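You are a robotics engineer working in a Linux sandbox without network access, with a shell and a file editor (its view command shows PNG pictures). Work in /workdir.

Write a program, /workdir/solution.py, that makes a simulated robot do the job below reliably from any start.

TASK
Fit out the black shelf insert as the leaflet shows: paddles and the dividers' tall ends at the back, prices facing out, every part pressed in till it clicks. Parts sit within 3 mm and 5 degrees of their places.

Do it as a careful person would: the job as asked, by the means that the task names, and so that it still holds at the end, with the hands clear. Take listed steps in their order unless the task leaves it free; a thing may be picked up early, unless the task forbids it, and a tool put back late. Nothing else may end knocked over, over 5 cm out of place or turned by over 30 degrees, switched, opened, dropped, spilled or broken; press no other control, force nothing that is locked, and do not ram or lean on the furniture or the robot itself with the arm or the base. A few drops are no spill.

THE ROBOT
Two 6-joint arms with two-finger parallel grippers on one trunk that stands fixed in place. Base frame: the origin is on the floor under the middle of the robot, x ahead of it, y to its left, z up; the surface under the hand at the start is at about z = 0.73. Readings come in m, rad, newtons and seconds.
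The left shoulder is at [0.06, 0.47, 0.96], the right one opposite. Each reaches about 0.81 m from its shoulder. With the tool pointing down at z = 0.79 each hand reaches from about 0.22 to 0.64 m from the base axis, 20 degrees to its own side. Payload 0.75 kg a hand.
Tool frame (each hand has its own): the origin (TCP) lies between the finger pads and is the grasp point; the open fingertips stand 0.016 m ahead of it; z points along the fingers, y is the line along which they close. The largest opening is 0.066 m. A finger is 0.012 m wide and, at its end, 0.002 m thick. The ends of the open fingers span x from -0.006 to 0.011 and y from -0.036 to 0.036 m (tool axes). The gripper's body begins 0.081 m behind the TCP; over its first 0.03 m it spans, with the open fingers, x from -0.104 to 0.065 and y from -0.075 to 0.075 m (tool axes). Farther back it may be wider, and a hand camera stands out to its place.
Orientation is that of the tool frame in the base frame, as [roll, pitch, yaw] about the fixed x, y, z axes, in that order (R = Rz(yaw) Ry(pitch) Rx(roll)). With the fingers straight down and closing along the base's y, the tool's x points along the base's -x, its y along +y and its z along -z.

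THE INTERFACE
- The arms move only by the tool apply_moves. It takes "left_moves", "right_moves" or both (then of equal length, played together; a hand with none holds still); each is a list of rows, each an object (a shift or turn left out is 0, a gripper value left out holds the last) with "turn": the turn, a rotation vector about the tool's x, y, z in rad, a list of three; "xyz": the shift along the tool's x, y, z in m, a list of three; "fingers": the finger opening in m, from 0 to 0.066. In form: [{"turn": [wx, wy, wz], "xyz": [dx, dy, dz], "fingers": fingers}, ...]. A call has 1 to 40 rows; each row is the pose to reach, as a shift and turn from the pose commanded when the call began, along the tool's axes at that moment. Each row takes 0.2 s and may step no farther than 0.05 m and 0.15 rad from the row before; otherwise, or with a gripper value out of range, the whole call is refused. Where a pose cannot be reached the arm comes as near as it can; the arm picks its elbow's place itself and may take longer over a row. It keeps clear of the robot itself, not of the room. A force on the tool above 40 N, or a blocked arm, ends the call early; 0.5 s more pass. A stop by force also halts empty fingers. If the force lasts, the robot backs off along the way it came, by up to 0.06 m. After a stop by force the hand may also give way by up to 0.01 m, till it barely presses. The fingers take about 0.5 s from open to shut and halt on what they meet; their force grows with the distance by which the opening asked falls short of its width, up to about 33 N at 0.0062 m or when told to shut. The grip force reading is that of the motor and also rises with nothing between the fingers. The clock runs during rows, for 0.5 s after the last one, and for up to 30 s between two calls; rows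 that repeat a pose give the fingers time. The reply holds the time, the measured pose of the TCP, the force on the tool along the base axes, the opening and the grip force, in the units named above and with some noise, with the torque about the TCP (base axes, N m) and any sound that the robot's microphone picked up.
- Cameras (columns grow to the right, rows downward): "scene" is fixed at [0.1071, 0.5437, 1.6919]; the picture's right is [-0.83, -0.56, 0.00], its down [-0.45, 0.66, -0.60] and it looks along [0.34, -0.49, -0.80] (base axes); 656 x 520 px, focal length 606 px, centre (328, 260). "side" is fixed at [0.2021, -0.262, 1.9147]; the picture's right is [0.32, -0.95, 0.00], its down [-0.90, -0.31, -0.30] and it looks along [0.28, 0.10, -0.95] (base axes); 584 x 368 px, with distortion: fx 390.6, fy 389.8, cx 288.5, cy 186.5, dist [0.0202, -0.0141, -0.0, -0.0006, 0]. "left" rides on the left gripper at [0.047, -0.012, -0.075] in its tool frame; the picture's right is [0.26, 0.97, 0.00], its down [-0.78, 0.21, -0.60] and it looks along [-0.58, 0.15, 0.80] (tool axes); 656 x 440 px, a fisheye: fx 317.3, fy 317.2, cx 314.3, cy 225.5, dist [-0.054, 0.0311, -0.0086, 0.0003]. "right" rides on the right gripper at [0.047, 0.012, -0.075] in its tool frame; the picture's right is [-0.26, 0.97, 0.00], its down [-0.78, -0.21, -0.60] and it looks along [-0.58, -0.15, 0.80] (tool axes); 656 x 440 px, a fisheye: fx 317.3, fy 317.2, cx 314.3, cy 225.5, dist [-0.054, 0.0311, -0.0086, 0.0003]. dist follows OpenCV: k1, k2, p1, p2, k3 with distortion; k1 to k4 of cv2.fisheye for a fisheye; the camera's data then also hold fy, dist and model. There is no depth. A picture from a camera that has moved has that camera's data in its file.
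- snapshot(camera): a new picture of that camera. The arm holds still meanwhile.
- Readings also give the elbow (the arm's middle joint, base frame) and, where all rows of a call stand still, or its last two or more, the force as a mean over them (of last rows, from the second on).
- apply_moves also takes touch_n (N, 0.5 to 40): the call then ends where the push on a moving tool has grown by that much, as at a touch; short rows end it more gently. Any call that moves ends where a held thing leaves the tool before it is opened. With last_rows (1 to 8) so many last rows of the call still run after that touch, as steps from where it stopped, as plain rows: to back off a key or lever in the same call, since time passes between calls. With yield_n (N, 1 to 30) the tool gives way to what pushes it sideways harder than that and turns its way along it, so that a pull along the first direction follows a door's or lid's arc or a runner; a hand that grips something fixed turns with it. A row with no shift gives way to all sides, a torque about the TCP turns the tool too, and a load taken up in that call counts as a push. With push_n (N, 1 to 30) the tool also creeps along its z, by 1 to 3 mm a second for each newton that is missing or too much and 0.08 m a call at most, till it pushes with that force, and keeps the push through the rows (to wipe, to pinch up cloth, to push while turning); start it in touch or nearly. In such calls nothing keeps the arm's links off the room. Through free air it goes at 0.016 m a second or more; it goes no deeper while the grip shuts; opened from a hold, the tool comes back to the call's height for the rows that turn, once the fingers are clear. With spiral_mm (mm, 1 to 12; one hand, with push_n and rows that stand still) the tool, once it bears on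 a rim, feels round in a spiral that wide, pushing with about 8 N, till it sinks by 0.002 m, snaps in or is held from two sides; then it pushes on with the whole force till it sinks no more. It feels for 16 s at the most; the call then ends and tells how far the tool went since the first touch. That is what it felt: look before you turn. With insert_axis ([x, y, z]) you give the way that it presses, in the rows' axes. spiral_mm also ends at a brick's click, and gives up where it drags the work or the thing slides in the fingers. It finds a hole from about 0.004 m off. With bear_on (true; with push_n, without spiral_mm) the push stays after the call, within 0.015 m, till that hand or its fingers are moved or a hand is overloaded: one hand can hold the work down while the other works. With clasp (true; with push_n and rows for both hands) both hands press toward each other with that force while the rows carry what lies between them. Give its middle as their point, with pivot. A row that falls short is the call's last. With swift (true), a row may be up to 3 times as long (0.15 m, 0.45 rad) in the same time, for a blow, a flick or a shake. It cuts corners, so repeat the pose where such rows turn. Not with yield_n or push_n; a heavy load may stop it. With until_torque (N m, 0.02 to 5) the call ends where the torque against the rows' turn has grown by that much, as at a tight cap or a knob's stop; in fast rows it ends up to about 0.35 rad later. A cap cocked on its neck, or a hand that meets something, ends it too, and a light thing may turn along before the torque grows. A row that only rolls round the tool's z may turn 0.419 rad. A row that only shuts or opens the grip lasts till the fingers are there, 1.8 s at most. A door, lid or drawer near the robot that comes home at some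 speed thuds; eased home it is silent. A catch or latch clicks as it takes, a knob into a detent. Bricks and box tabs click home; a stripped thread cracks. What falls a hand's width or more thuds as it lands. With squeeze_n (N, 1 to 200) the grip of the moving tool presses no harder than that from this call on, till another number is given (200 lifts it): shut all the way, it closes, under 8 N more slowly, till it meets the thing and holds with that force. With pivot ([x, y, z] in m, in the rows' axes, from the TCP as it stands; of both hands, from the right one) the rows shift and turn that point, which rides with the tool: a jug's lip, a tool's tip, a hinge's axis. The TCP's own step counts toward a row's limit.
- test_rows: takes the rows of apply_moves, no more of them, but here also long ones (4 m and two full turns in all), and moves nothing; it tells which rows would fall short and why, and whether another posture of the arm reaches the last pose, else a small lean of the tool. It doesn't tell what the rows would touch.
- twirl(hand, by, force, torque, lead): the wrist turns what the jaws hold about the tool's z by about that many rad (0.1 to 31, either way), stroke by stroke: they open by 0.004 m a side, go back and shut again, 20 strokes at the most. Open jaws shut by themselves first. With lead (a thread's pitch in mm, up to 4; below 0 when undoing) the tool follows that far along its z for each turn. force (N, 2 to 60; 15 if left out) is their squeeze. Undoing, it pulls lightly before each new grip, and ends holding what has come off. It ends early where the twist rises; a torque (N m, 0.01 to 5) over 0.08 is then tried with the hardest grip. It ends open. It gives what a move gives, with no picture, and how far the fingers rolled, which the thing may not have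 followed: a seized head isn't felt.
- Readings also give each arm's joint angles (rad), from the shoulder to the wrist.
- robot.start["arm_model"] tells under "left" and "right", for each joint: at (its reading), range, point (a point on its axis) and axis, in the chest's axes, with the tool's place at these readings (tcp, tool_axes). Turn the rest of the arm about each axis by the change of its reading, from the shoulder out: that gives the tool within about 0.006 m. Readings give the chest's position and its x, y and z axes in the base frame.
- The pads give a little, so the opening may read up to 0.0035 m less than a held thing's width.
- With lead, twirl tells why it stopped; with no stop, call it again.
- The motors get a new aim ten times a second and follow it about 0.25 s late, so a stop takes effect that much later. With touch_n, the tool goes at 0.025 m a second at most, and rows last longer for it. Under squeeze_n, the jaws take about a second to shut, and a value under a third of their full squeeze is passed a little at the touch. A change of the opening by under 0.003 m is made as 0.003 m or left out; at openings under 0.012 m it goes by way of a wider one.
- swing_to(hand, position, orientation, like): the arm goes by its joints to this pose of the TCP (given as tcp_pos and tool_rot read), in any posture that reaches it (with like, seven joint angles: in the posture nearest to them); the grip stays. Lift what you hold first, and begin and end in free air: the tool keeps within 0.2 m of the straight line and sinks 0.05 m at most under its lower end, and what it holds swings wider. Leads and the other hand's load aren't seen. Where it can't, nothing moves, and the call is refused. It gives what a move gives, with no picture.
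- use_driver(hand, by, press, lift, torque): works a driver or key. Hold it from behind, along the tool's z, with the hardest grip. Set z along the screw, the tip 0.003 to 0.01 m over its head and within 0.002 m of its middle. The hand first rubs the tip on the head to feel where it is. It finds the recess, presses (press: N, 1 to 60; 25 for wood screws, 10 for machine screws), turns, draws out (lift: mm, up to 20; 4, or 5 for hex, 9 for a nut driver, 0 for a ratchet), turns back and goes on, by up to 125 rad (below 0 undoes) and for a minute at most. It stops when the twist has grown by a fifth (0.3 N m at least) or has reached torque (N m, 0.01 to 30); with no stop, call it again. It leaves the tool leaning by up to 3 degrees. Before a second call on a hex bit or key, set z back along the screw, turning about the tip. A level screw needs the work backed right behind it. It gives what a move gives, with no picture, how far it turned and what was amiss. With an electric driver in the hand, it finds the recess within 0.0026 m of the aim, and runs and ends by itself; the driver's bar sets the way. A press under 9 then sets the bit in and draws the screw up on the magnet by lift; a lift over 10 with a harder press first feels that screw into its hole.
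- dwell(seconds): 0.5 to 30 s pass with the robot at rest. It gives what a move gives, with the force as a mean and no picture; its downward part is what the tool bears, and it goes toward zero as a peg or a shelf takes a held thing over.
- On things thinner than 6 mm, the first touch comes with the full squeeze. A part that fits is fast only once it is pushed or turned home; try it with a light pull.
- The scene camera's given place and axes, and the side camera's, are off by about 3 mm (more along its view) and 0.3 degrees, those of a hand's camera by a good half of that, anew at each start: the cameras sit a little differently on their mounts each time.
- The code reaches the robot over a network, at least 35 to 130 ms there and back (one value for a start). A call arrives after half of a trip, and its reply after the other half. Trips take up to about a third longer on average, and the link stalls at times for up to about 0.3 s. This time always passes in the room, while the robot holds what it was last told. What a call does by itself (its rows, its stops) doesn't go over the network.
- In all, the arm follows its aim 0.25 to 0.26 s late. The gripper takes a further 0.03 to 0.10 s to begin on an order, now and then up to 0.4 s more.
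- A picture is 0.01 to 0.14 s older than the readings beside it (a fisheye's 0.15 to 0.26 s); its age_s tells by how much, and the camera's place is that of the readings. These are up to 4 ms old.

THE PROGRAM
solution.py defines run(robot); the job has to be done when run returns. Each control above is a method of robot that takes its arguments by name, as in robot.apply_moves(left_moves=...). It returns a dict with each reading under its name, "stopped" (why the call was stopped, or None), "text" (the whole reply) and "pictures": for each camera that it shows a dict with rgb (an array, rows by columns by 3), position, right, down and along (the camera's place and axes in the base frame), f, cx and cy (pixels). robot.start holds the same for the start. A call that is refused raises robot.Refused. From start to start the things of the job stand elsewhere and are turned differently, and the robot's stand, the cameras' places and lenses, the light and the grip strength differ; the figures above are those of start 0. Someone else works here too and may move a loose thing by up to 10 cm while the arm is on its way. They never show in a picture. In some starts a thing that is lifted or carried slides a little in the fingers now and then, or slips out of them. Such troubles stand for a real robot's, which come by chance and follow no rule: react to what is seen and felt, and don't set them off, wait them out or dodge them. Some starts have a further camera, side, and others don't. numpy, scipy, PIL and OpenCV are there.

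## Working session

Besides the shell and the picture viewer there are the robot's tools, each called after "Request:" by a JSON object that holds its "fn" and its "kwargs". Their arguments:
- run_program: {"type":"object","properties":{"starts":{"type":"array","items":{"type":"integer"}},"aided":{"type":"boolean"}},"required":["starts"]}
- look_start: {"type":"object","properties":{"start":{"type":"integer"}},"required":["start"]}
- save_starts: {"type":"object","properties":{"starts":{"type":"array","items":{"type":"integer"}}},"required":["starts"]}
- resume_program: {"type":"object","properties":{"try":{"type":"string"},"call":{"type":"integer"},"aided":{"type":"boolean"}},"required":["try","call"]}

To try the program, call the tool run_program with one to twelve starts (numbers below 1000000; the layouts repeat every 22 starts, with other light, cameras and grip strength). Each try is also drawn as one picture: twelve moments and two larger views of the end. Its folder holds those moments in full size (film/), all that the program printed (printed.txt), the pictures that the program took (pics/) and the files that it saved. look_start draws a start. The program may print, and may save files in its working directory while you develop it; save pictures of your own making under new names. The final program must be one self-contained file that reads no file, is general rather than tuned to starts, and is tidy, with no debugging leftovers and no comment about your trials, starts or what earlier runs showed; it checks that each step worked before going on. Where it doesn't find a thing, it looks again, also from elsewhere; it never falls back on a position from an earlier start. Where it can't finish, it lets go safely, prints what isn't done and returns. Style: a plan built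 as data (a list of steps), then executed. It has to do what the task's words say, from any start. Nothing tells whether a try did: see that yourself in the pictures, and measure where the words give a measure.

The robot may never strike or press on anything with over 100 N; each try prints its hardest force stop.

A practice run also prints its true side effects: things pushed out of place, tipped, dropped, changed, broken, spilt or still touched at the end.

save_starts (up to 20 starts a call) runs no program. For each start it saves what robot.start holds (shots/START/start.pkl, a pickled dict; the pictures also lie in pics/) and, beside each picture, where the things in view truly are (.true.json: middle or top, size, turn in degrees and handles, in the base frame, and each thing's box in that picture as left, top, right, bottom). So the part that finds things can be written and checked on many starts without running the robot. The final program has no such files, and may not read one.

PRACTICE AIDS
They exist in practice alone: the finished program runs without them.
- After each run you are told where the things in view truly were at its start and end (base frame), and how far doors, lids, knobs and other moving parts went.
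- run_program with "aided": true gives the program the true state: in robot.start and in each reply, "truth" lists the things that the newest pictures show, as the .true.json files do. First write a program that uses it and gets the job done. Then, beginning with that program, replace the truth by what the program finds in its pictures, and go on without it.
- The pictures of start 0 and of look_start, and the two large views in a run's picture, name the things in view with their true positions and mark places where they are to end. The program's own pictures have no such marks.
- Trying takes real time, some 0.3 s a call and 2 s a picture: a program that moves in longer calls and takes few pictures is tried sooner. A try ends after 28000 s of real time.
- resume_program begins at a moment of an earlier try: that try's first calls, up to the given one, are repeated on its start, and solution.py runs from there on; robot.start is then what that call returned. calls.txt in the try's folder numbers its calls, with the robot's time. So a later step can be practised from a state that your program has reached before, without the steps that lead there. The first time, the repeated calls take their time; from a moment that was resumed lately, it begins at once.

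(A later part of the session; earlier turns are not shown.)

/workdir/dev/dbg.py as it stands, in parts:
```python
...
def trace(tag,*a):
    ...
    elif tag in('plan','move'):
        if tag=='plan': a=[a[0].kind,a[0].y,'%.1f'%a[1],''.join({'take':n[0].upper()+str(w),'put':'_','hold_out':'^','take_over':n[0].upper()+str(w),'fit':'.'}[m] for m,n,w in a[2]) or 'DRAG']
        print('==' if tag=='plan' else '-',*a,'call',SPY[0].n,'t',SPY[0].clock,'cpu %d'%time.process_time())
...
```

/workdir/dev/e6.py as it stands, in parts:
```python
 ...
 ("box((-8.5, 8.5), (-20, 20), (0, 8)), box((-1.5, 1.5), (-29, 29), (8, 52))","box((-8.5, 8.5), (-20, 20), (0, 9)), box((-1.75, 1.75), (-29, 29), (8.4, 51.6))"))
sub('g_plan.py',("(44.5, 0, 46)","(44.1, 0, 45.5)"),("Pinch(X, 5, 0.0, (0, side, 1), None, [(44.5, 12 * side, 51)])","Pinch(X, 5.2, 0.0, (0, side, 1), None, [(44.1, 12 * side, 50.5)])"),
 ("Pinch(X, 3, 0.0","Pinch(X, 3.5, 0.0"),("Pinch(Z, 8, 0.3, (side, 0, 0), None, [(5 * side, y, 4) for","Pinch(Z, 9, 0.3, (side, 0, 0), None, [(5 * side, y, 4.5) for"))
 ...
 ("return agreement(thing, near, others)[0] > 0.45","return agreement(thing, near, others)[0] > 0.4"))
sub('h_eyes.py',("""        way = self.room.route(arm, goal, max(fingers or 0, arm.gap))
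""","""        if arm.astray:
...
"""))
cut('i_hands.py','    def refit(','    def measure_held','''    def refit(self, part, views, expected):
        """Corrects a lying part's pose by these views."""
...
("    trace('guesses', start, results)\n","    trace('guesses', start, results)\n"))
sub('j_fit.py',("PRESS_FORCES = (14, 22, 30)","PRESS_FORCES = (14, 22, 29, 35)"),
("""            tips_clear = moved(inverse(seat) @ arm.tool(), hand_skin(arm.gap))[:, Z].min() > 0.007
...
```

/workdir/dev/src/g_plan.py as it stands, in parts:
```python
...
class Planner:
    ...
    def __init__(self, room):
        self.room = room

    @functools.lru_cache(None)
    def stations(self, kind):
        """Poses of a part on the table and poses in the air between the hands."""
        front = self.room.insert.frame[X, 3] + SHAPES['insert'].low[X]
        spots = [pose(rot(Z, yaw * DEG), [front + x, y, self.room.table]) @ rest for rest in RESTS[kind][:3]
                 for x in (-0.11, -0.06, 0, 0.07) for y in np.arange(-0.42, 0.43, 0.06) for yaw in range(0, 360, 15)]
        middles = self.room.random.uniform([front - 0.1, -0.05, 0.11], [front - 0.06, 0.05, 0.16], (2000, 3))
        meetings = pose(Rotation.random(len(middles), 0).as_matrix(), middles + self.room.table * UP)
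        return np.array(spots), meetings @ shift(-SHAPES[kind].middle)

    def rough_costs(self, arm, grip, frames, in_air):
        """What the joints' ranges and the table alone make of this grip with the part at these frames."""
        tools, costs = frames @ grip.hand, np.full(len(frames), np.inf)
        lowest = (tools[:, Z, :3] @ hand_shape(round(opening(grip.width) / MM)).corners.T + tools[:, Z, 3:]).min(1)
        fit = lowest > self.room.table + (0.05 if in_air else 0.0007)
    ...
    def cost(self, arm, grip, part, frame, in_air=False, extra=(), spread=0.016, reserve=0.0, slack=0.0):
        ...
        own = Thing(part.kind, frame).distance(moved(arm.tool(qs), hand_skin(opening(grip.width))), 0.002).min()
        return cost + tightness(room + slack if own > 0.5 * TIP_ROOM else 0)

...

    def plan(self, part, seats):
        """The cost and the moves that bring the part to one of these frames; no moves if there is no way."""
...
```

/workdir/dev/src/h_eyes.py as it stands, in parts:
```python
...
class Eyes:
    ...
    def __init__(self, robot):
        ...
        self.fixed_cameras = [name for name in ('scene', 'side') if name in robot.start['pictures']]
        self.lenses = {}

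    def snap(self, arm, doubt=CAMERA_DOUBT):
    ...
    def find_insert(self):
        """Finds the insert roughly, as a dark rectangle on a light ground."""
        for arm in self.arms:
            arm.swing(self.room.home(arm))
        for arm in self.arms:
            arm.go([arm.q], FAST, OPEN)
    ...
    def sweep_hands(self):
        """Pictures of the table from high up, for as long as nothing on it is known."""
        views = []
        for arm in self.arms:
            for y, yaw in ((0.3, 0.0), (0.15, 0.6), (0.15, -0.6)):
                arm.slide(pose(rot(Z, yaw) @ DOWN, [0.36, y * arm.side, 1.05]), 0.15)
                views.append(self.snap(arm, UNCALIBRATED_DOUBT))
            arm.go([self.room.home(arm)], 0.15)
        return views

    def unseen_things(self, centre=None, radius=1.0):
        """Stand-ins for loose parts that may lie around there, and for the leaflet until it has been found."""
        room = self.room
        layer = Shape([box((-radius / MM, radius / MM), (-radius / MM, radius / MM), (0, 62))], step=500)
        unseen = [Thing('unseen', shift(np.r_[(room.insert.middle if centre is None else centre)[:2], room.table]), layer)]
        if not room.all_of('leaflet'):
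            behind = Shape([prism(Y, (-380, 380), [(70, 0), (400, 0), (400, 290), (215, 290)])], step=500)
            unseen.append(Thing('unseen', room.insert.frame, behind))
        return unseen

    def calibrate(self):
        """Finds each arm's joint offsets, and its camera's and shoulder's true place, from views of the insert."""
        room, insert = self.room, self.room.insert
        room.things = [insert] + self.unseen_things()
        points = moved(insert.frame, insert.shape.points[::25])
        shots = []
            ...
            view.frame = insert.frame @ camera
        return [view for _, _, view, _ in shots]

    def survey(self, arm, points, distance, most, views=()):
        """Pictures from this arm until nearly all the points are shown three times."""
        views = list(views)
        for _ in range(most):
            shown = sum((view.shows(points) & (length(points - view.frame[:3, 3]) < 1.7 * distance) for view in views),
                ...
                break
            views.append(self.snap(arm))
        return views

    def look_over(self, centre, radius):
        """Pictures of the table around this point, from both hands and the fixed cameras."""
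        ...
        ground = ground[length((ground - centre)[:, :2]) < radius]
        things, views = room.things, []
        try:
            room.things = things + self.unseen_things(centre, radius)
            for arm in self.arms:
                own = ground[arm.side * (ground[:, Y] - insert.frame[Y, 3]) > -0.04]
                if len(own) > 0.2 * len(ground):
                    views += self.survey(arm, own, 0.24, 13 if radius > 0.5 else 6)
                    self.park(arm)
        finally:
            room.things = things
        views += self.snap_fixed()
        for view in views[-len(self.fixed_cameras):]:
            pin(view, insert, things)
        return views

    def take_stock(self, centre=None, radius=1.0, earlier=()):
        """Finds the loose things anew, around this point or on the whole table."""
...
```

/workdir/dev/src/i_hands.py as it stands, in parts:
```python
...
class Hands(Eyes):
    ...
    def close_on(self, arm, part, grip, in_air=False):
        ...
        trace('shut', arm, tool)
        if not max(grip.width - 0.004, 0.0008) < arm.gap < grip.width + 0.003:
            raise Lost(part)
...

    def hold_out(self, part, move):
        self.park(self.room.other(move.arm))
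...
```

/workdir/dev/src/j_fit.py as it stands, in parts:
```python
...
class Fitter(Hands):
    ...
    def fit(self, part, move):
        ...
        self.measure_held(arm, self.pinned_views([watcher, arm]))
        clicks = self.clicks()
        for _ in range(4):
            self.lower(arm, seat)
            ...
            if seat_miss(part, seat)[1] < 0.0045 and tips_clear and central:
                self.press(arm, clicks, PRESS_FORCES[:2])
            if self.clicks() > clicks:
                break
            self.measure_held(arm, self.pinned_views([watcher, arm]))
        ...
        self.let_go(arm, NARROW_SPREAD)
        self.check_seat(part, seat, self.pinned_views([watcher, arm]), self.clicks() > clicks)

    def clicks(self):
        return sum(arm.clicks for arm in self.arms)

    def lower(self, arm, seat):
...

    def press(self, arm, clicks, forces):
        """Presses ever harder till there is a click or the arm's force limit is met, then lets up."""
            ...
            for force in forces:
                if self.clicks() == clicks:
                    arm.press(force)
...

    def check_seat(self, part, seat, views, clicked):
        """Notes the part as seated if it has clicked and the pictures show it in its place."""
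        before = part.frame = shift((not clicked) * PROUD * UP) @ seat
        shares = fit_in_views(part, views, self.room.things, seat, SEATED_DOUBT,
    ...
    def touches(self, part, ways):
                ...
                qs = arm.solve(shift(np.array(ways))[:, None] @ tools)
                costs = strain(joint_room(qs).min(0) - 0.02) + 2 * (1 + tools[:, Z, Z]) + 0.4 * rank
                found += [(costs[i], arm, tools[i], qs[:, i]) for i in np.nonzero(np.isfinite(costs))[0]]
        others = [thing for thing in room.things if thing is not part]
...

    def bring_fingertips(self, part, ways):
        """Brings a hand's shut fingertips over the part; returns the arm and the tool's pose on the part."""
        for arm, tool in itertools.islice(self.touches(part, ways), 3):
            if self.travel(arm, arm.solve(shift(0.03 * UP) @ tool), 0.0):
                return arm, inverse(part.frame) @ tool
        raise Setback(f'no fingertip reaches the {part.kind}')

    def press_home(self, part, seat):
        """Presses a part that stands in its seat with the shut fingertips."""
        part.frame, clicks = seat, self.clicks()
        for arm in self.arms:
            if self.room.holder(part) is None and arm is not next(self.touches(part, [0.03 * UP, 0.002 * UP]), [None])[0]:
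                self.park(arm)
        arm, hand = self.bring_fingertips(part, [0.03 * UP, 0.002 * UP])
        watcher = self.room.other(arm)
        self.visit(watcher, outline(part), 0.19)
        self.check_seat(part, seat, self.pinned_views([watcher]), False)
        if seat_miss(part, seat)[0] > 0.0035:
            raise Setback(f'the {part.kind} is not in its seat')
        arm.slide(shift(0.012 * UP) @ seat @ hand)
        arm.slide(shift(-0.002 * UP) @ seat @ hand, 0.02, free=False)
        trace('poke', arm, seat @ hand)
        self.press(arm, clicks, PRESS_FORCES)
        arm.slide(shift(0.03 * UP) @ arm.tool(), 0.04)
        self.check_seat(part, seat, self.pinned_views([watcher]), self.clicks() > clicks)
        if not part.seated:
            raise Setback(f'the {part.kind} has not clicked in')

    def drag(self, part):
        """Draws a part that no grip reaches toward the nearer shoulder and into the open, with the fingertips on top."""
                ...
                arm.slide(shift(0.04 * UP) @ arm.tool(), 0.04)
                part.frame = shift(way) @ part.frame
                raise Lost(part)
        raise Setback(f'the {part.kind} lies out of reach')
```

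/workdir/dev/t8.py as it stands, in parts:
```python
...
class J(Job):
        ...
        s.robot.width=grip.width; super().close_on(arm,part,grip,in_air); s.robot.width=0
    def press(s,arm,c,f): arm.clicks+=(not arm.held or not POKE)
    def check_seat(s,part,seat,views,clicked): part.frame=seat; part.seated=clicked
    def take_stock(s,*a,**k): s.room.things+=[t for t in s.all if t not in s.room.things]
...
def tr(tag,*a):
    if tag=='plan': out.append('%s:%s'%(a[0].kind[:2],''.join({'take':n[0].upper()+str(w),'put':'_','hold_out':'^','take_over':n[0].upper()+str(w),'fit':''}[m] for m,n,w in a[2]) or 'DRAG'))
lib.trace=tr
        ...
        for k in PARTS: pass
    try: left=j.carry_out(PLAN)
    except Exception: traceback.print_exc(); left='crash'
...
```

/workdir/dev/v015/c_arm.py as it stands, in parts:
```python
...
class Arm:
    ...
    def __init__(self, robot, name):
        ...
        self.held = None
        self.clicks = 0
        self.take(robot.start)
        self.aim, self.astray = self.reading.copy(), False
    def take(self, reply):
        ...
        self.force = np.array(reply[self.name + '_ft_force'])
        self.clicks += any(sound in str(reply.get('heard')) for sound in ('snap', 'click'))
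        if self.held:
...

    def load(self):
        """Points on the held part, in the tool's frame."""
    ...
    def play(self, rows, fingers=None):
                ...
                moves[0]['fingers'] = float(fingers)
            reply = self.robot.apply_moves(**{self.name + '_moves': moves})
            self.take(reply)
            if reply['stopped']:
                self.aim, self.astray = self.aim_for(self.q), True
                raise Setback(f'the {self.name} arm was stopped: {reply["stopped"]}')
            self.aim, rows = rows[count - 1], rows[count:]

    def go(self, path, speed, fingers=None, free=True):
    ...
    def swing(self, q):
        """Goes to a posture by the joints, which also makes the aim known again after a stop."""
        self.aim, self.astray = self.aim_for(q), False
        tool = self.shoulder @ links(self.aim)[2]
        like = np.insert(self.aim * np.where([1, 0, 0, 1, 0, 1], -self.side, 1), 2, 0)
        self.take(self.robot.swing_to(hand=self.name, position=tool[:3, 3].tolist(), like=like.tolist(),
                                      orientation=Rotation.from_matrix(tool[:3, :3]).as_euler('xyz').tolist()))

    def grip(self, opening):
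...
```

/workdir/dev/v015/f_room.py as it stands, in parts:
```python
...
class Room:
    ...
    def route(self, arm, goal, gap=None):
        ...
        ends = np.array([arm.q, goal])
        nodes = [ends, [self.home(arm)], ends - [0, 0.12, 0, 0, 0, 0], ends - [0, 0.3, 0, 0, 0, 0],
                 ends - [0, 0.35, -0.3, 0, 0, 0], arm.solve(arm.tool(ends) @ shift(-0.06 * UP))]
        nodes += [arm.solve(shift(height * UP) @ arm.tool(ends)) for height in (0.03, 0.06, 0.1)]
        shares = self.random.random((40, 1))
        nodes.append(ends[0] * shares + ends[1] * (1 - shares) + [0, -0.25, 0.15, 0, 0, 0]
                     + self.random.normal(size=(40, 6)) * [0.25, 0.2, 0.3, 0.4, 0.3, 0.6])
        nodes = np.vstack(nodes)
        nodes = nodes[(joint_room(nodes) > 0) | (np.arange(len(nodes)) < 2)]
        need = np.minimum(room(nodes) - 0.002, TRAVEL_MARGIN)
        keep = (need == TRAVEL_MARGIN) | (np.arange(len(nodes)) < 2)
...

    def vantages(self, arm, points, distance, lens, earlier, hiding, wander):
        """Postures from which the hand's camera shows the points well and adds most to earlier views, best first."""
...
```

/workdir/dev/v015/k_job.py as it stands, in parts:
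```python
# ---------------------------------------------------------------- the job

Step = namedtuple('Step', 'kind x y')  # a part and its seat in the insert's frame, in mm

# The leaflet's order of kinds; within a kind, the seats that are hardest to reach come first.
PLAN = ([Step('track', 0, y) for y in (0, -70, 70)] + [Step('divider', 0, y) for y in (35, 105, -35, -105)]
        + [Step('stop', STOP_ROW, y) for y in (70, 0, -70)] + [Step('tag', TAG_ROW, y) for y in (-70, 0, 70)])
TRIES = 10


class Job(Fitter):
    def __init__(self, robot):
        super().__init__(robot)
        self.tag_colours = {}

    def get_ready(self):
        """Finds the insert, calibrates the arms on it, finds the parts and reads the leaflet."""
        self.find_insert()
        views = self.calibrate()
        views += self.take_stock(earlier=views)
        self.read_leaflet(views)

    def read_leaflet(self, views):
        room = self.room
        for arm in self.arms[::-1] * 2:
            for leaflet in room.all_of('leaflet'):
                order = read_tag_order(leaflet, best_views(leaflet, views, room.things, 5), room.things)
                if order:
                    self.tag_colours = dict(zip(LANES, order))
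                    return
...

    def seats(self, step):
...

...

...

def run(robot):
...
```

```bash
cd /workdir/dev; cat > e7.py <<'E'
from ed import *
sub('c_arm.py',
("""        self.aim, self.astray = self.aim_for(q), False
        tool = self.shoulder @ links(self.aim)[2]
        like = np.insert(self.aim * np.where([1, 0, 0, 1, 0, 1], -self.side, 1), 2, 0)
        self.take(self.robot.swing_to(hand=self.name, position=tool[:3, 3].tolist(), like=like.tolist(),
                                      orientation=Rotation.from_matrix(tool[:3, :3]).as_euler('xyz').tolist()))
""","""        aim = self.aim_for(q)
        tool = self.shoulder @ links(aim)[2]
        like = np.insert(aim * np.where([1, 0, 0, 1, 0, 1], -self.side, 1), 2, 0)
        self.follow(self.robot.swing_to(hand=self.name, position=tool[:3, 3].tolist(), like=like.tolist(),
                                        orientation=Rotation.from_matrix(tool[:3, :3]).as_euler('xyz').tolist()), aim)
        self.astray = False
"""),
("""            reply = self.robot.apply_moves(**{self.name + '_moves': moves})
            self.take(reply)
            if reply['stopped']:
                self.aim, self.astray = self.aim_for(self.q), True
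                raise Setback(f'the {self.name} arm was stopped: {reply["stopped"]}')
            self.aim, rows = rows[count - 1], rows[count:]
""","""            self.follow(self.robot.apply_moves(**{self.name + '_moves': moves}), rows[count - 1])
            rows = rows[count:]

    def follow(self, reply, aim):
        \"\"\"Takes in the reply to a move to this aim.\"\"\"
        self.take(reply)
        if reply['stopped']:
            self.aim, self.astray = self.aim_for(self.q), True
            raise Setback(f'the {self.name} arm was stopped: {reply["stopped"]}')
        self.aim = aim
"""),
("""        self.clicks = 0
""","""        self.clicked = False
"""),
("self.clicks += any(","self.clicked |= any("),
("""    def load(self):""","""    def grasps(self, width):
        \"\"\"Whether the fingers have halted on something this wide.\"\"\"
        return max(width - 0.004, 0.0008) < self.gap < width + 0.003

    def load(self):"""),
)
sub('f_room.py',
("""        nodes += [arm.solve(shift(height * UP) @ arm.tool(ends)) for height in (0.03, 0.06, 0.1)]
""","""        nudges = np.vstack([np.outer([0.03, 0.06, 0.1], UP), self.random.normal(0.04 * UP, 0.02, (12, 3))])
        nodes += [arm.solve(shift(nudge) @ arm.tool(ends)) for nudge in nudges]
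"""),
("""        nodes = nodes[(joint_room(nodes) > 0) | (np.arange(len(nodes)) < 2)]
""","""        nodes = nodes[(joint_room(nodes) > min(joint_room(ends).min(), 0) - 1e-6) | (np.arange(len(nodes)) < 2)]
"""),
("""    def vantages(self""","""    def way_out(self, arm):
        \"\"\"The short straight path that frees the hand best from a tight place.\"\"\"
        tool = arm.tool()
        ways = np.vstack([UP, -tool[:3, Z], unit(UP - tool[:3, Y] * tool[Z, Y]), unit(self.random.normal(UP, 0.7, (25, 3)))])
        paths = [arm.line(shift(APPROACH * way) @ tool) for way in ways]
        paths = [path for path in paths if joint_room(path).min() > min(joint_room(arm.q), 0) - 0.03]
        paths.append(np.linspace(arm.q, arm.q - [0, 0.08, 0, 0, 0, 0], 5)[1:])
        rooms = [self.clearance(arm, np.linspace(arm.q, path[-1], 13)[1:], self.around(arm), load=arm.load()) for path in paths]
        return paths[np.argmin([np.exp(-room / 0.003).sum() for room in rooms])]

    def vantages(self"""),
)
sub('g_plan.py',
("""        self.room = room

    @functools""","""        self.room = room
        self.failures = []  # arms and tool poses at which a move went wrong

    def grudge(self, arm, tool):
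        \"\"\"A cost for coming near to where a move went wrong.\"\"\"
        spans = [apart(tool, failed) for other, failed in self.failures if other is arm]
        return sum(0.6 * np.exp(-(distance / 0.04) ** 2 - (angle / 0.35) ** 2) for distance, angle in spans)

    @contextlib.contextmanager
    def trying(self, arm, tool):
        \"\"\"Keeps this pose among the failures unless what is done there ends well.\"\"\"
        self.failures.append((arm, tool))
        yield
        self.failures.pop()

    @functools"""),
("return cost + tightness(room + slack if own > 0.5 * TIP_ROOM else 0)","return cost + tightness(room + slack if own > 0.5 * TIP_ROOM else 0) + self.grudge(arm, frame @ grip.hand)"),
("""    def plan(self, part, seats):""","""    def way_down(self, arm):
        \"\"\"A move that leaves the held part on a free spot, as low as its grip allows; None if there is none.\"\"\"
        part, grip, _ = arm.held
        spots, middle = self.stations(part.kind)[0], shift(part.shape.middle)
        frames = spots @ middle @ from_twist(self.room.random.normal(size=(len(spots), 6)) * np.repeat([0.4, 0], 3)) @ inverse(middle)
        hand = moved(grip.hand, hand_shape(round(opening(grip.width) / MM)).corners)
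        lowest = np.minimum(moved(frames, part.shape.corners)[..., Z].min(1), moved(frames, hand)[..., Z].min(1) - 0.006)
        frames = shift(np.outer(self.room.table - lowest, UP)) @ frames
        costs = self.rough_costs(arm, grip, frames, False) + self.crowding(part, frames) + 50 * moved(frames, middle[:3, 3])[:, Z]
        return next((Move('put', arm, frame, grip) for frame in frames[np.argsort(costs)[:60]]
                     if np.isfinite(self.cost(arm, grip, part, frame))), None)

    def plan(self, part, seats):"""),
)
sub('i_hands.py',
("if not max(grip.width - 0.004, 0.0008) < arm.gap < grip.width + 0.003:","if not arm.grasps(grip.width):"),
("""    def hold_out(self""","""    def put_away(self, arm):
        \"\"\"Sets the held part down wherever it can.\"\"\"
        part, move = arm.held.part, self.planner.way_down(arm)
        if move is None:
            raise Setback(f'there is no place to set the {part.kind} down')
        with self.planner.trying(arm, move.frame @ move.grip.hand):
            self.put(part, move)

    def hold_out(self"""),
)
sub('j_fit.py',
("""        clicks = self.clicks()
        for _ in range(4):""","""        self.listen()
        for _ in range(4):"""),
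("self.press(arm, clicks, PRESS_FORCES[:2])","self.press(arm, PRESS_FORCES[:2])"),
("""            if self.clicks() > clicks:
                break""","""            if self.clicked():
                break"""),
("self.check_seat(part, seat, self.pinned_views([watcher, arm]), self.clicks() > clicks)","self.check_seat(part, seat, self.pinned_views([watcher, arm]))"),
("""    def clicks(self):
        return sum(arm.clicks for arm in self.arms)
""","""    def listen(self):
        for arm in self.arms:
            arm.clicked = False

    def clicked(self):
        \"\"\"Whether there was a click since the listening began.\"\"\"
        return any(arm.clicked for arm in self.arms)
"""),
("def press(self, arm, clicks, forces):","def press(self, arm, forces):"),
("if self.clicks() == clicks:","if not self.clicked():"),
("def check_seat(self, part, seat, views, clicked):","def check_seat(self, part, seat, views):"),
("""        before = part.frame = shift((not clicked)""","""        clicked = self.clicked()
        before = part.frame = shift((not clicked)"""),
("+ 2 * (1 + tools[:, Z, Z]) + 0.4 * rank","+ 2 * (1 + tools[:, Z, Z]) + 0.4 * rank\n                costs += self.planner.grudge(arm, tools)"),
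)
cut('j_fit.py','    def bring_fingertips','    def drag','''    def bring_fingertips(self, part, ways):
        """Brings a hand's shut fingertips over the part; returns the arm and the tool's pose on the part."""
        for arm, tool in itertools.islice(self.touches(part, ways), 3):
            self.park(self.room.other(arm))
            if self.travel(arm, arm.solve(shift(0.03 * UP) @ tool), 0.0):
                return arm, inverse(part.frame) @ tool
        raise Setback(f'no fingertip reaches the {part.kind}')

    def press_home(self, part, seat):
        """Presses a part that stands in its seat with the shut fingertips."""
        part.frame = seat
        arm, hand = self.bring_fingertips(part, [0.03 * UP, 0.002 * UP])
        watcher = self.room.other(arm)
        with self.planner.trying(arm, seat @ hand):
            self.visit(watcher, outline(part), 0.19)
            self.check_seat(part, seat, self.pinned_views([watcher]))
            if seat_miss(part, seat)[0] > 0.0035:
                raise Setback(f'the {part.kind} is not in its seat')
            arm.slide(shift(0.012 * UP) @ seat @ hand)
            arm.slide(shift(-0.002 * UP) @ seat @ hand, 0.02, free=False)
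            trace('poke', arm, seat @ hand)
            self.press(arm, PRESS_FORCES)
            arm.slide(shift(0.03 * UP) @ arm.tool(), 0.04)
            self.check_seat(part, seat, self.pinned_views([watcher]))
            if not part.seated:
                raise Setback(f'the {part.kind} has not clicked in')

''')
sub('j_fit.py',("""                for arm in self.arms:
                    self.park(arm)
                arm, hand = self.bring""","""                arm, hand = self.bring"""))
sub('h_eyes.py',
("""        self.lenses = {}
""","""        self.lenses = {}  # a view from each hand, for what its camera can show
        self.first_views = []  # the pictures taken before anything is touched
"""),
("""        room, insert = self.room, self.room.insert
        room.things = [insert] + self.unseen_things()
""","""        self.find_insert()
        room, insert = self.room, self.room.insert
        room.things = [insert] + self.unseen_things()
"""),
("""        return [view for _, _, view, _ in shots]
""","""        self.first_views = [view for _, _, view, _ in shots]
"""),
("""        if not room.all_of('leaflet'):
            room.things += filter(None, [find_leaflet(views + list(earlier), room.insert, room.table)])
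""","""        self.note_leaflet(views + list(earlier))
"""),
("""    def take_stock(self""","""    def note_leaflet(self, views):
        if not self.room.all_of('leaflet'):
            self.room.things += filter(None, [find_leaflet(views, self.room.insert, self.room.table)])

    def missing(self):
        \"\"\"How many loose things have not been found.\"\"\"
        return sum(count - len(self.room.all_of(kind)) for kind, count in STOCK.items())

    def take_stock(self"""),
("""        things, views = room.things, []
        try:
            room.things = things + self.unseen_things(centre, radius)
            for arm in self.arms:
                own = ground[arm.side * (ground[:, Y] - insert.frame[Y, 3]) > -0.04]
                if len(own) > 0.2 * len(ground):
                    views += self.survey(arm, own, 0.24, 13 if radius > 0.5 else 6)
                    self.park(arm)
        finally:
            room.things = things
        views += self.snap_fixed()
        for view in views[-len(self.fixed_cameras):]:
            pin(view, insert, things)
        return views
""","""        views = []
        for arm in self.arms:
            self.park(arm)
        with self.wary(centre, radius):
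            for arm in self.arms:
                own = ground[arm.side * (ground[:, Y] - insert.frame[Y, 3]) > -0.04]
                if len(own) > 0.2 * len(ground):
                    views += self.survey(arm, own, 0.24, 13 if radius > 0.5 else 6)
        views += self.snap_fixed()
        for view in views[-len(self.fixed_cameras):]:
            pin(view, insert, room.things)
        return views
"""),
("""    def survey(self, arm, points, distance, most, views=()):
        \"\"\"Pictures from this arm until nearly all the points are shown three times.\"\"\"
        views = list(views)
""","""    def survey(self, arm, points, distance, most):
        \"\"\"Pictures from this arm until nearly all the points are shown three times.\"\"\"
        views = []
"""),
("""            views.append(self.snap(arm))
        return views
""","""            views.append(self.snap(arm))
        self.park(arm)
        return views
"""),
("""    def calibrate(self):""","""    @contextlib.contextmanager
    def wary(self, centre=None, radius=1.0):
        \"\"\"For a while, the arms keep clear of the things that may lie unseen.\"\"\"
        things = self.room.things
        self.room.things = things + self.unseen_things(centre, radius)
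        try:
            yield
        finally:
            self.room.things = things

    def calibrate(self):"""),
)
open('src/k_job.py','w').write('''# ---------------------------------------------------------------- the job

TRIES = 16


class Job(Fitter):
    """The steps of the plan. Each may be run again from whatever state a failed try has left."""

    def __init__(self, robot):
        super().__init__(robot)
        self.tag_colours = {}
        self.losses = self.presses = 0

    def find_parts(self):
        """Looks over the table, up to three times while something is missing."""
        for _ in range(3):
            self.first_views += self.take_stock(earlier=self.first_views)
            if not self.missing():
                break

    def read_leaflet(self):
        """Reads the tags' colours; where that fails, looks at the leaflet from elsewhere for the next try."""
        room = self.room
        points = moved(room.insert.frame, box((0.15, 0.2), np.arange(-0.2, 0.21, 0.04), (0.03, 0.09)))
        for leaflet in room.all_of('leaflet'):
            order = read_tag_order(leaflet, best_views(leaflet, self.first_views, room.things, 5), room.things)
            if order:
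                self.tag_colours = dict(zip(LANES, order))
                return
            room.things.remove(leaflet)
        with self.wary():
            self.first_views = [view for arm in self.arms for view in self.survey(arm, points, 0.25, 4)]
        self.note_leaflet(self.first_views)
        raise Setback('the leaflet cannot be read')

    def candidates(self, kind, lane):
        colour = self.tag_colours[lane] if kind == 'tag' else None
        parts = [part for part in self.room.all_of(kind) if not part.seated and part.colour == colour]
        return [part for part in parts if self.room.holder(part)] or parts

    def install(self, kind, x, y):
        """Brings a part of this kind to its seat, which is given in mm in the insert's frame, and presses it in."""
        turns = (0, np.pi) if kind == 'stop' else (0,)
        seats = [self.room.insert.frame @ pose(rot(Z, turn), [x * MM, y * MM, 0]) for turn in turns]
        if not self.candidates(kind, y):
            self.take_stock()
        parts = self.candidates(kind, y)
        if not parts:
            raise Setback(f'no {kind} is to be seen')
        for part, seat in itertools.product(parts, seats):
            if self.presses < 3 and not self.room.holder(part) and np.less(seat_miss(part, seat), (0.003, 0.005)).all():
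                self.presses += 1
                return self.press_home(part, seat)
        (cost, moves), part = min(((self.planner.plan(part, seats), part) for part in parts), key=lambda option: option[0][0])
        trace('plan', kind, y, cost, [(m.action, m.arm.name, round(m.grip.width * 1e3)) for m in moves])
        self.presses = 0
        if not moves:
            holder = self.room.holder(part)
            self.put_away(holder) if holder else self.drag(part)
            raise Lost(part)
        for move in moves:
            trace('move', move.action)
            with self.planner.trying(move.arm, move.frame @ move.grip.hand):
                getattr(self, move.action)(part, move)
        if not part.seated:
            self.press_home(part, moves[-1].frame)

    def clear_hands(self):
        for arm in self.arms:
            if arm.held:
                self.put_away(arm)
            self.park(arm)

    def recover(self, setback):
        """Frees the hands from what they touch, and looks for a part that has gone astray."""
        room = self.room
        lost = setback.part if isinstance(setback, Lost) and not room.holder(setback.part) else None
        for arm in self.arms:
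            if arm.held:
                arm.grip(0)
                if not arm.grasps(arm.held.grip.width):
                    lost, arm.held = arm.held.part, None
        for arm in self.arms:
            if room.insert and room.clearance(arm, arm.q, room.around(arm), load=arm.load())[0] < 0.01:
                if not arm.held:
                    arm.grip(opening(arm.gap, 0.008))
                arm.go(room.way_out(arm), 0.04, free=False)
            if arm.astray:
                arm.swing(arm.q)
        if lost in room.things:
            missing, self.losses = self.missing(), self.losses + 1
            try:
                for arm in self.arms:
                    self.park(arm)
            finally:
                room.things.remove(lost)
            if self.losses % 4:
                self.take_stock(lost.middle, 0.17)
            if self.missing() > missing:
                self.take_stock()

    def persist(self, step):
        """Tries a step again and again, recovering in between; tells whether it worked."""
        self.planner.failures, self.losses, self.presses, setback = [], 0, 0, None
        self.listen()
        for _ in range(TRIES):
            try:
                if setback:
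                    self.recover(setback)
                step.action(self, *step.arguments)
                return True
            except (Setback, self.robot.Refused) as trouble:
                print(f'Setback: {trouble}')
                setback = trouble
        return False


Step = namedtuple('Step', 'name action arguments', defaults=[()])

# The leaflet's order of kinds; within a kind, the seats that are hardest to reach come first.
SEATS = ([('track', 0, y) for y in (0, -70, 70)] + [('divider', 0, y) for y in (35, 105, -35, -105)]
         + [('stop', STOP_ROW, y) for y in (70, 0, -70)] + [('tag', TAG_ROW, y) for y in (-70, 0, 70)])
PLAN = [Step('find the insert and calibrate the arms on it', Job.calibrate),
        Step('find the parts', Job.find_parts),
        Step('read the leaflet', Job.read_leaflet),
        *[Step(f'fit the {kind} {y} mm left of the middle', Job.install, (kind, x, y)) for kind, x, y in SEATS],
        Step('draw the hands back', Job.clear_hands)]


def carry_out(job, plan):
    """Runs the steps in their order and returns those that are not done; the last one is run in any case."""
    for i, step in enumerate(plan):
        if not job.persist(step):
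            return plan[i:-1] + ([] if job.room.insert is None or job.persist(plan[-1]) else plan[-1:])
    return []


def run(robot):
    left = carry_out(Job(robot), PLAN)
    for step in left:
        print(f'Not done: {step.name}')
    if not left:
        print('All parts have clicked into their seats.')
''')
sub('j_fit.py',("""                part.frame = shift(way) @ part.frame
                raise Lost(part)""","""                part.frame = shift(way) @ part.frame
                return"""))
E
python3 e7.py
python3 - <<'E'
import re
s=open('/workdir/dev/dbg.py').read()
s=s.replace("a=[a[0].kind,a[0].y,'%.1f'%a[1],","a=[a[0],a[1],'%.1f'%a[2],").replace("for m,n,w in a[2])","for m,n,w in a[3])")
open('/workdir/dev/dbg.py','w').write(s)
open('/workdir/dev/x5.py','w').write('''def run(robot):
    robot=Spy(robot); e=Job(robot); JOB.append(e)
    try: print('LEFT',[s.name for s in carry_out(e,PLAN)][:1],robot.clock,'cpu %d'%time.process_time(),'calls',robot.n,'setbacks',open('trace.txt').read().count('Setback'))
    finally: save()
''')
s=open('/workdir/dev/t8.py').read()
s=s.replace("def press(s,arm,c,f): arm.clicks+=(not arm.held or not POKE)","def press(s,arm,f): arm.clicked|=(not arm.held or not POKE)")
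s=s.replace("def check_seat(s,part,seat,views,clicked): part.frame=seat; part.seated=clicked","def check_seat(s,part,seat,views): part.frame=seat; part.seated=s.clicked()")
s=s.replace("a[0].kind[:2]","a[0][:2]").replace("in a[2])","in a[3])").replace("try: left=j.carry_out(PLAN)","try: j.get_ready(); left=carry_out(j,PLAN[3:])")
open('/workdir/dev/t8.py','w').write(s)
E
export OMP_NUM_THREADS=1; python3 mk.py; (timeout 560 python3 t8.py 100 9 0 3 4 6 > o1.txt 2>&1 &) ; timeout 560 python3 t8.py 1 7 8 10 12 13 > o2.txt 2>&1; sleep 5; cat o1.txt o2.txt | cut -c1-260
```

```text
2120 lines
Setback: the stop is not where it was
9 LEFT 0 120s calls 385 rows 5710 snaps 219 tr:R5_R40 tr:R5_R38 tr:R6^L40 di:L4 di:L4 di:L4^R4 di:L4^R4 st:R9_L58 st:R58 st:DRAG st:R58_R58 ta:L7_R7 ta:L7 ta:L7
Setback: the track is not where it was
0 LEFT 0 133s calls 412 rows 5977 snaps 225 tr:R5_R40 tr:R6_R5_R38 tr:DRAG tr:R6_R5_L40 di:L4 di:L4 di:L4_R4 di:L4^R4 st:R9_L58 st:R58 st:R9_R58 ta:L7_R7 ta:L7 ta:L7
Setback: the right arm finds no way there
3 LEFT 0 160s calls 365 rows 5394 snaps 210 tr:R40 tr:R5_R38 tr:R5_L40 di:L4 di:L4 di:L4_R4 di:L4^R4 st:R9_L58 st:R9_L58 st:R58 st:R58 ta:L7_R7 ta:L7 ta:L7
7 LEFT 0 142s calls 327 rows 4653 snaps 189 tr:R5_R40 tr:R5_R38 tr:R5_L40 di:L4 di:L4 di:L4_R4 di:L4^R4 st:R9_L58 st:R58 st:R58 ta:L7_R7 ta:L7 ta:L7
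Setback: the right arm finds no way there
Setback: the right arm finds no way there
Setback: the right arm finds no way there
8 LEFT 0 192s calls 358 rows 5150 snaps 204 tr:R5_R40 tr:R5_R40 tr:R5_R40 tr:R5_R38 tr:R5_R38 tr:R6^L40 di:L4 di:L4 di:L4^R4 di:L4^R4 st:R9_L58 st:R58 st:R58_R58 ta:L7_R7 ta:L7 ta:L7
Setback: the right arm finds no way there
10 LEFT 0 130s calls 337 rows 4862 snaps 196 tr:R5_R40 tr:R5_R40 tr:R6_R5_R38 tr:R6^L40 di:L4 di:L4 di:L4^R4 di:L4^R4 st:L58 st:R58 st:R58_R58 ta:L7_R7 ta:L7 ta:L7
```

```bash
cd /workdir/dev; export OMP_NUM_THREADS=1; pkill -f t8.py; cat > t13.py <<'E'
import sys
src=open('t8.py').read().split("POKE=int")[0]
exec(src)
POKE=0
class K(J):
    def reach(s,arm,tool,fingers=None):
        t0=time.time()
        try: super().reach(arm,tool,fingers)
        except Setback:
            goal=arm.solve(tool); T=s.room.around(arm); g=max(fingers or 0,arm.gap)
            print(out,time.time()-t0,'q',arm.q,joint_room(arm.q),'goal',goal,joint_room(goal),'clear',s.room.clearance(arm,np.array([arm.q,goal]),T,g,load=arm.load()),g)
            print(arm.tool(), tool, arm.held and arm.held.part.middle)
            for t in T: 
                c=s.room.clearance(arm,np.array([arm.q,goal]),[t],g,load=arm.load())
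                if c.min()<.02: print(t.kind,t.middle,c)
            sys.exit()
s=int(sys.argv[1]);j=K(Bot(s)); e=ideal(s,int(sys.argv[2])); j.room.insert=e.room.insert; j.room.things=e.room.things; j.all=list(e.room.things)
j.get_ready();carry_out(j,PLAN[3:])
E
python3 t13.py 10 100 > o1.txt & python3 t13.py 8 100; wait; cat o1.txt
```

```text
['tr:R5_R40'] 5.362901449203491 q [ 0.848  0.707  1.647 -0.398  1.44  -0.058] 0.4825990305167277 goal [ 0.12   0.721  1.656  0.567  1.558 -2.661] 0.2386479393755061 clear [0.021 0.03 ] 0.066
[[-0.432 -0.899 -0.077  0.344]
 [-0.646  0.368 -0.669 -0.264]
 [ 0.629 -0.239 -0.74   0.79 ]
 [ 0.     0.     0.     1.   ]] [[ 0.486 -0.574 -0.659  0.376]
 [-0.34  -0.819  0.462 -0.324]
 [-0.805  0.    -0.593  0.811]
 [ 0.     0.     0.     1.   ]] None
['tr:R5_R40'] 5.369140625 q [ 0.203  0.837  1.28   0.324  1.538 -1.131] 0.35330012546694967 goal [ 0.686  0.276  2.369 -1.539  0.493  2.273] 0.29326755152904843 clear [0.024 0.03 ] 0.066
[[-0.338 -0.785 -0.519  0.465]
 [-0.941  0.261  0.218 -0.322]
 [-0.036  0.562 -0.827  0.796]
 [ 0.     0.     0.     1.   ]] [[-0.769  0.174  0.615  0.401]
 [ 0.136  0.985 -0.108 -0.313]
 [-0.624  0.    -0.781  0.813]
 [ 0.     0.     0.     1.   ]] None
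```

```bash
cd /workdir/dev; export OMP_NUM_THREADS=1; sed -i 's/^            sys.exit()/            pickle.dump((arm.q,goal),open("q.pkl","wb")); H=s.room.home(arm)\n            for a,b in((arm.q,H),(goal,H),(arm.q,goal),(arm.q,arm.q-[0,.3,0,0,0,0]),(goal,goal-[0,.3,0,0,0,0])): print(s.room.clearance(arm,np.linspace(a,b,20),T,g))\n            print([s.room.route(arm,goal,g) is None for _ in range(4)]); sys.exit()/' t13.py; python3 t13.py 10 100 > o1.txt & python3 t13.py 8 100; wait; cat o1.txt
```

```text
['tr:R5_R40'] 4.86913800239563 q [ 0.848  0.707  1.647 -0.398  1.44  -0.058] 0.4825990305167277 goal [ 0.12   0.721  1.656  0.567  1.558 -2.661] 0.2386479393755061 clear [0.021 0.03 ] 0.066
[[-0.432 -0.899 -0.077  0.344]
 [-0.646  0.368 -0.669 -0.264]
 [ 0.629 -0.239 -0.74   0.79 ]
 [ 0.     0.     0.     1.   ]] [[ 0.486 -0.574 -0.659  0.376]
 [-0.34  -0.819  0.462 -0.324]
 [-0.805  0.    -0.593  0.811]
 [ 0.     0.     0.     1.   ]] None
[0.021 0.021 0.026 0.04  0.043 0.043 0.043 0.043 0.043 0.043 0.043 0.043 0.043 0.043 0.043 0.043 0.043 0.043 0.043 0.043]
[ 0.03  -1.    -1.    -1.     0.043  0.043  0.043  0.043  0.043  0.043  0.043 -1.    -1.    -1.    -1.     0.043  0.043  0.043  0.043  0.043]
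[ 0.021  0.015  0.009  0.004 -1.    -1.    -1.    -1.    -0.003 -0.003 -0.003 -0.003 -0.002  0.002  0.006 -1.    -1.    -1.    -1.     0.03 ]
[0.021 0.025 0.026 0.027 0.027 0.027 0.028 0.033 0.039 0.043 0.043 0.043 0.043 0.043 0.043 0.043 0.043 0.043 0.043 0.043]
[0.03  0.029 0.034 0.039 0.043 0.043 0.043 0.043 0.043 0.043 0.043 0.043 0.043 0.043 0.043 0.043 0.043 0.043 0.043 0.043]
[True, True, True, True]
['tr:R5_R40'] 5.382925271987915 q [ 0.203  0.837  1.28   0.324  1.538 -1.131] 0.35330012546694967 goal [ 0.686  0.276  2.369 -1.539  0.493  2.273] 0.29326755152904843 clear [0.024 0.03 ] 0.066
[[-0.338 -0.785 -0.519  0.465]
 [-0.941  0.261  0.218 -0.322]
 [-0.036  0.562 -0.827  0.796]
 [ 0.     0.     0.     1.   ]] [[-0.769  0.174  0.615  0.401]
 [ 0.136  0.985 -0.108 -0.313]
 [-0.624  0.    -0.781  0.813]
 [ 0.     0.     0.     1.   ]] None
[ 0.024  0.023 -1.    -1.    -1.    -1.    -1.    -1.    -1.    -1.     0.043  0.043  0.043  0.043  0.043  0.043  0.043  0.043  0.043  0.043]
[0.03  0.037 0.043 0.043 0.043 0.043 0.043 0.043 0.043 0.043 0.043 0.043 0.043 0.043 0.043 0.043 0.043 0.043 0.043 0.043]
[ 0.024 -1.    -1.    -1.     0.007  0.005  0.004  0.003  0.001 -0.     0.002  0.003  0.004  0.004  0.009  0.013  0.017  0.02   0.023  0.03 ]
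[0.024 0.027 0.03  0.033 0.036 0.038 0.041 0.043 0.043 0.043 0.043 0.043 0.043 0.043 0.043 0.043 0.043 0.043 0.043 0.043]
[0.03  0.03  0.036 0.041 0.043 0.043 0.043 0.043 0.043 0.043 0.043 0.043 0.043 0.043 0.043 0.043 0.043 0.043 0.043 0.043]
[False, False, False, False]
```

```bash
cd /workdir/dev; export OMP_NUM_THREADS=1; python3 - <<'E'
from ed import *
sub('f_room.py',("""        nodes = [ends, [self.home(arm)], ends - [0, 0.12, 0, 0, 0, 0], ends - [0, 0.3, 0, 0, 0, 0],
                 ends - [0, 0.35, -0.3, 0, 0, 0], arm.solve(arm.tool(ends) @ shift(-0.06 * UP))]
""","""        raised = np.vstack([ends - [0, lift, -fold, 0, 0, 0] for lift, fold in ((0.12, 0), (0.3, 0), (0.35, 0.3))])
        unbent = np.minimum(raised, np.where(np.arange(6) == 4, 1.1, np.inf))  # so that the palm rolls past the forearm
        nodes = [ends, [self.home(arm)], raised, unbent, arm.solve(arm.tool(ends) @ shift(-0.06 * UP))]
"""),("""        nodes = np.vstack(nodes)
""","""        nodes = np.vstack(nodes)
        nodes = nodes[np.sort(np.unique(np.nan_to_num(nodes), axis=0, return_index=True)[1])] if False else nodes
"""))
sub('f_room.py',("""        nodes = nodes[np.sort(np.unique(np.nan_to_num(nodes), axis=0, return_index=True)[1])] if False else nodes
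""",""))
E
python3 mk.py; (timeout 570 python3 t8.py 100 3 4 6 14 15 > o1.txt 2>&1 &) ; timeout 570 python3 t8.py 1 8 10 12 13 17 > o2.txt 2>&1; sleep 5; cat o1.txt o2.txt | cut -c1-260
```

```text
2121 lines
3 LEFT 0 140s calls 361 rows 5334 snaps 209 tr:R40 tr:R5_R38 tr:R5_L40 di:L4 di:L4 di:L4_R4 di:L4^R4 st:R9_L58 st:R58 st:R58 ta:L7_R7 ta:L7 ta:L7
4 LEFT 0 144s calls 396 rows 5684 snaps 222 tr:R5_R40 tr:R6_R5_R38 tr:R6_R5_L40 di:L4 di:L4 di:L4^R4 di:L4^R4 st:R4 st:R58 st:R9_R58 ta:L7_R7 ta:L7 ta:L7
6 LEFT 0 132s calls 381 rows 5658 snaps 219 tr:R5_R40 tr:R5_R38 tr:R6^L40 di:L4 di:L4 di:L4^R4 di:L4^R4 st:R58_L4 st:R58 st:R58_R58 ta:L7_R7 ta:L7 ta:L7
8 LEFT 0 146s calls 345 rows 4937 snaps 195 tr:R5_R40 tr:R5_R38 tr:R6^L40 di:L4 di:L4 di:L4^R4 di:L4^R4 st:R9_L58 st:R58 st:R58_R58 ta:L7_R7 ta:L7 ta:L7
10 LEFT 0 128s calls 333 rows 4591 snaps 195 tr:R5_R40 tr:R6_R5_R38 tr:R6^L40 di:L4 di:L4 di:L4^R4 di:L4^R4 st:L58 st:R58 st:R58_R58 ta:L7_R7 ta:L7 ta:L7
Setback: the stop is not where it was
12 LEFT 0 131s calls 350 rows 5213 snaps 195 tr:R40 tr:R38 tr:R5_L40 di:L4 di:L4^R4_L4 di:L4^R4 di:L4^R4 st:R9_L58 st:R58 st:DRAG st:R9_R58 ta:L7_R7 ta:L7 ta:L7
13 LEFT 0 135s calls 363 rows 5160 snaps 203 tr:R6_R5_R40 tr:R6_R5_R38 tr:R6^L40 di:L4 di:L4 di:L4^R4 di:L4^R4 st:L9_L58 st:R58 st:R58 ta:L7_R7 ta:L7 ta:L7
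```

```bash
cd /workdir/dev; pkill -f t8.py; python3 mk.py dbg.py x5.py
```

```text
2182 lines
```

Request:
{"fn": "run_program", "kwargs": {"starts": [22,24,31,34,25,26,28,29]}}

```text
start 22: the simulator could not run this start; take another

start 24: the program ran to its end; ended at 2165 s after 775 calls; force stops 0; side effects: none; picture: runs/017_start24/film.png
truly, at the start (base frame, m): pusher track middle [0.609, -0.269, 0.759], turned -106.0 degrees; pusher track middle [0.759, -0.437, 0.75], turned 96.0 degrees; pusher track middle [0.514, -0.507, 0.75], turned 58.0 degrees; shelf divider middle [0.619, 0.157, 0.76], turned -91.0 degrees; shelf divider middle [0.628, 0.266, 0.76], turned -92.0 degrees; shelf divider middle [0.583, 0.323, 0.76], turned -96.0 degrees; shelf divider middle [0.661, 0.425, 0.736], turned -62.0 degrees; front stop middle [0.668, -0.18, 0.737], turned 161.0 degrees; front stop middle [0.512, -0.368, 0.736], turned 17.0 degrees; front stop middle [0.418, -0.293, 0.736], turned 172.0 degrees; red lane tag middle [0.439, 0.233, 0.757], turned -83.0 degrees; yellow lane tag middle [0.416, 0.407, 0.757], turned -83.0 degrees; green lane tag middle [0.428, 0.32, 0.757], turned -83.0 degrees; tag rack middle [0.428, 0.32, 0.739], turned -83.0 degrees
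truly, at the end (base frame, m): pusher track middle [0.59, -0.02, 0.781], turned -90.0 degrees; pusher track middle [0.59, 0.05, 0.781], turned -90.0 degrees; pusher track middle [0.59, -0.09, 0.781], turned -90.0 degrees; shelf divider middle [0.59, 0.015, 0.782], turned -90.0 degrees; shelf divider middle [0.59, 0.085, 0.782], turned -90.0 degrees; shelf divider middle [0.59, -0.055, 0.782], turned -90.0 degrees; shelf divider middle [0.59, -0.125, 0.782], turned -90.0 degrees; front stop middle [0.5, -0.09, 0.778], turned 90.0 degrees; front stop middle [0.499, -0.02, 0.778], turned 91.0 degrees; front stop middle [0.5, 0.05, 0.778], turned 90.0 degrees; red lane tag middle [0.469, 0.05, 0.771], turned -90.0 degrees; yellow lane tag middle [0.469, -0.02, 0.771], turned -90.0 degrees; green lane tag middle [0.469, -0.09, 0.771], turned -90.0 degrees; tag rack middle [0.431, 0.321, 0.739], turned -83.0 degrees; gold bottle cap middle [0.485, 0.77, 0.872], turned -102.0 degrees; gold-capped tea bottle middle [0.485, 0.77, 0.803], turned -102.0 degrees
LEFT [] 2164.8 cpu 342 calls 775 setbacks 2

start 31: the simulator could not run this start; take another

start 34: the program did not end by itself; ended at 368 s after 124 calls; force stops 0; side effects: none; picture: runs/017_start34/film.png
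truly, at the start (base frame, m): pusher track middle [0.567, -0.222, 0.759], turned -90.0 degrees; pusher track middle [0.592, -0.307, 0.759], turned -97.0 degrees; pusher track middle [0.364, -0.167, 0.75], turned -131.0 degrees; shelf divider middle [0.586, 0.15, 0.738], turned -130.0 degrees; shelf divider middle [0.59, 0.25, 0.76], turned -90.0 degrees; shelf divider middle [0.602, 0.306, 0.736], turned -92.0 degrees; shelf divider middle [0.538, 0.44, 0.736], turned 93.0 degrees; front stop middle [0.443, -0.368, 0.736], turned -149.0 degrees; front stop middle [0.753, -0.397, 0.736], turned 59.0 degrees; front stop middle [0.533, -0.388, 0.736], turned -172.0 degrees; red lane tag middle [0.424, 0.157, 0.757], turned -91.0 degrees; yellow lane tag middle [0.429, 0.333, 0.757], turned -91.0 degrees; green lane tag middle [0.427, 0.245, 0.757], turned -91.0 degrees; tag rack middle [0.427, 0.245, 0.739], turned -91.0 degrees
truly, at the end (base frame, m): pusher track middle [0.567, -0.222, 0.759], turned -90.0 degrees; pusher track middle [0.592, -0.307, 0.759], turned -97.0 degrees; pusher track middle [0.364, -0.167, 0.75], turned -131.0 degrees; shelf divider middle [0.586, 0.15, 0.738], turned -130.0 degrees; shelf divider middle [0.59, 0.25, 0.76], turned -90.0 degrees; shelf divider middle [0.602, 0.306, 0.736], turned -92.0 degrees; shelf divider middle [0.538, 0.44, 0.736], turned 93.0 degrees; front stop middle [0.443, -0.368, 0.736], turned -149.0 degrees; front stop middle [0.753, -0.397, 0.736], turned 59.0 degrees; front stop middle [0.533, -0.388, 0.736], turned -172.0 degrees; red lane tag middle [0.424, 0.157, 0.757], turned -91.0 degrees; yellow lane tag middle [0.429, 0.333, 0.757], turned -91.0 degrees; green lane tag middle [0.427, 0.245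, 0.757], turned -91.0 degrees; tag rack middle [0.427, 0.245, 0.739], turned -91.0 degrees; gold bottle cap middle [0.485, 0.77, 0.872], turned -102.0 degrees; gold-capped tea bottle middle [0.485, 0.77, 0.803], turned -102.0 degrees

start 25: the simulator could not run this start; take another

start 26: the simulator could not run this start; take another

start 28: the program ran to its end; ended at 886 s after 273 calls; force stops 0; side effects: none; picture: runs/017_start28/film.png
truly, at the start (base frame, m): pusher track middle [0.594, -0.221, 0.75], turned -133.0 degrees; pusher track middle [0.567, -0.315, 0.75], turned 113.0 degrees; pusher track middle [0.409, -0.301, 0.75], turned 122.0 degrees; shelf divider middle [0.605, 0.195, 0.736], turned -84.0 degrees; shelf divider middle [0.59, 0.25, 0.76], turned -90.0 degrees; shelf divider middle [0.591, 0.294, 0.76], turned -86.0 degrees; shelf divider middle [0.592, 0.385, 0.736], turned -87.0 degrees; front stop middle [0.428, -0.151, 0.736], turned -61.0 degrees; front stop middle [0.697, -0.355, 0.736], turned 121.0 degrees; front stop middle [0.391, -0.523, 0.736], turned 2.0 degrees; red lane tag middle [0.406, 0.181, 0.757], turned -107.0 degrees; yellow lane tag middle [0.459, 0.349, 0.757], turned -107.0 degrees; green lane tag middle [0.433, 0.265, 0.757], turned -107.0 degrees; tag rack middle [0.433, 0.265, 0.739], turned -107.0 degrees
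truly, at the end (base frame, m): pusher track middle [0.55, -0.256, 0.75], turned -130.0 degrees; pusher track middle [0.599, -0.423, 0.75], turned 102.0 degrees; pusher track middle [0.38, -0.361, 0.75], turned 123.0 degrees; shelf divider middle [0.605, 0.195, 0.736], turned -84.0 degrees; shelf divider middle [0.59, 0.25, 0.76], turned -90.0 degrees; shelf divider middle [0.591, 0.294, 0.76], turned -86.0 degrees; shelf divider middle [0.592, 0.385, 0.736], turned -87.0 degrees; front stop middle [0.428, -0.151, 0.736], turned -61.0 degrees; front stop middle [0.697, -0.355, 0.736], turned 121.0 degrees; front stop middle [0.391, -0.523, 0.736], turned 2.0 degrees; red lane tag middle [0.406, 0.181, 0.757], turned -107.0 degrees; yellow lane tag middle [0.459, 0.349, 0.757], turned -107.0 degrees; green lane tag middle [0.433, 0.265, 0.757], turned -107.0 degrees; tag rack middle [0.433, 0.265, 0.739], turned -107.0 degrees
LEFT ['fit the track 0 mm left of the middle'] 885.3 cpu 247 calls 273 setbacks 16

start 29: the simulator could not run this start; take another
```

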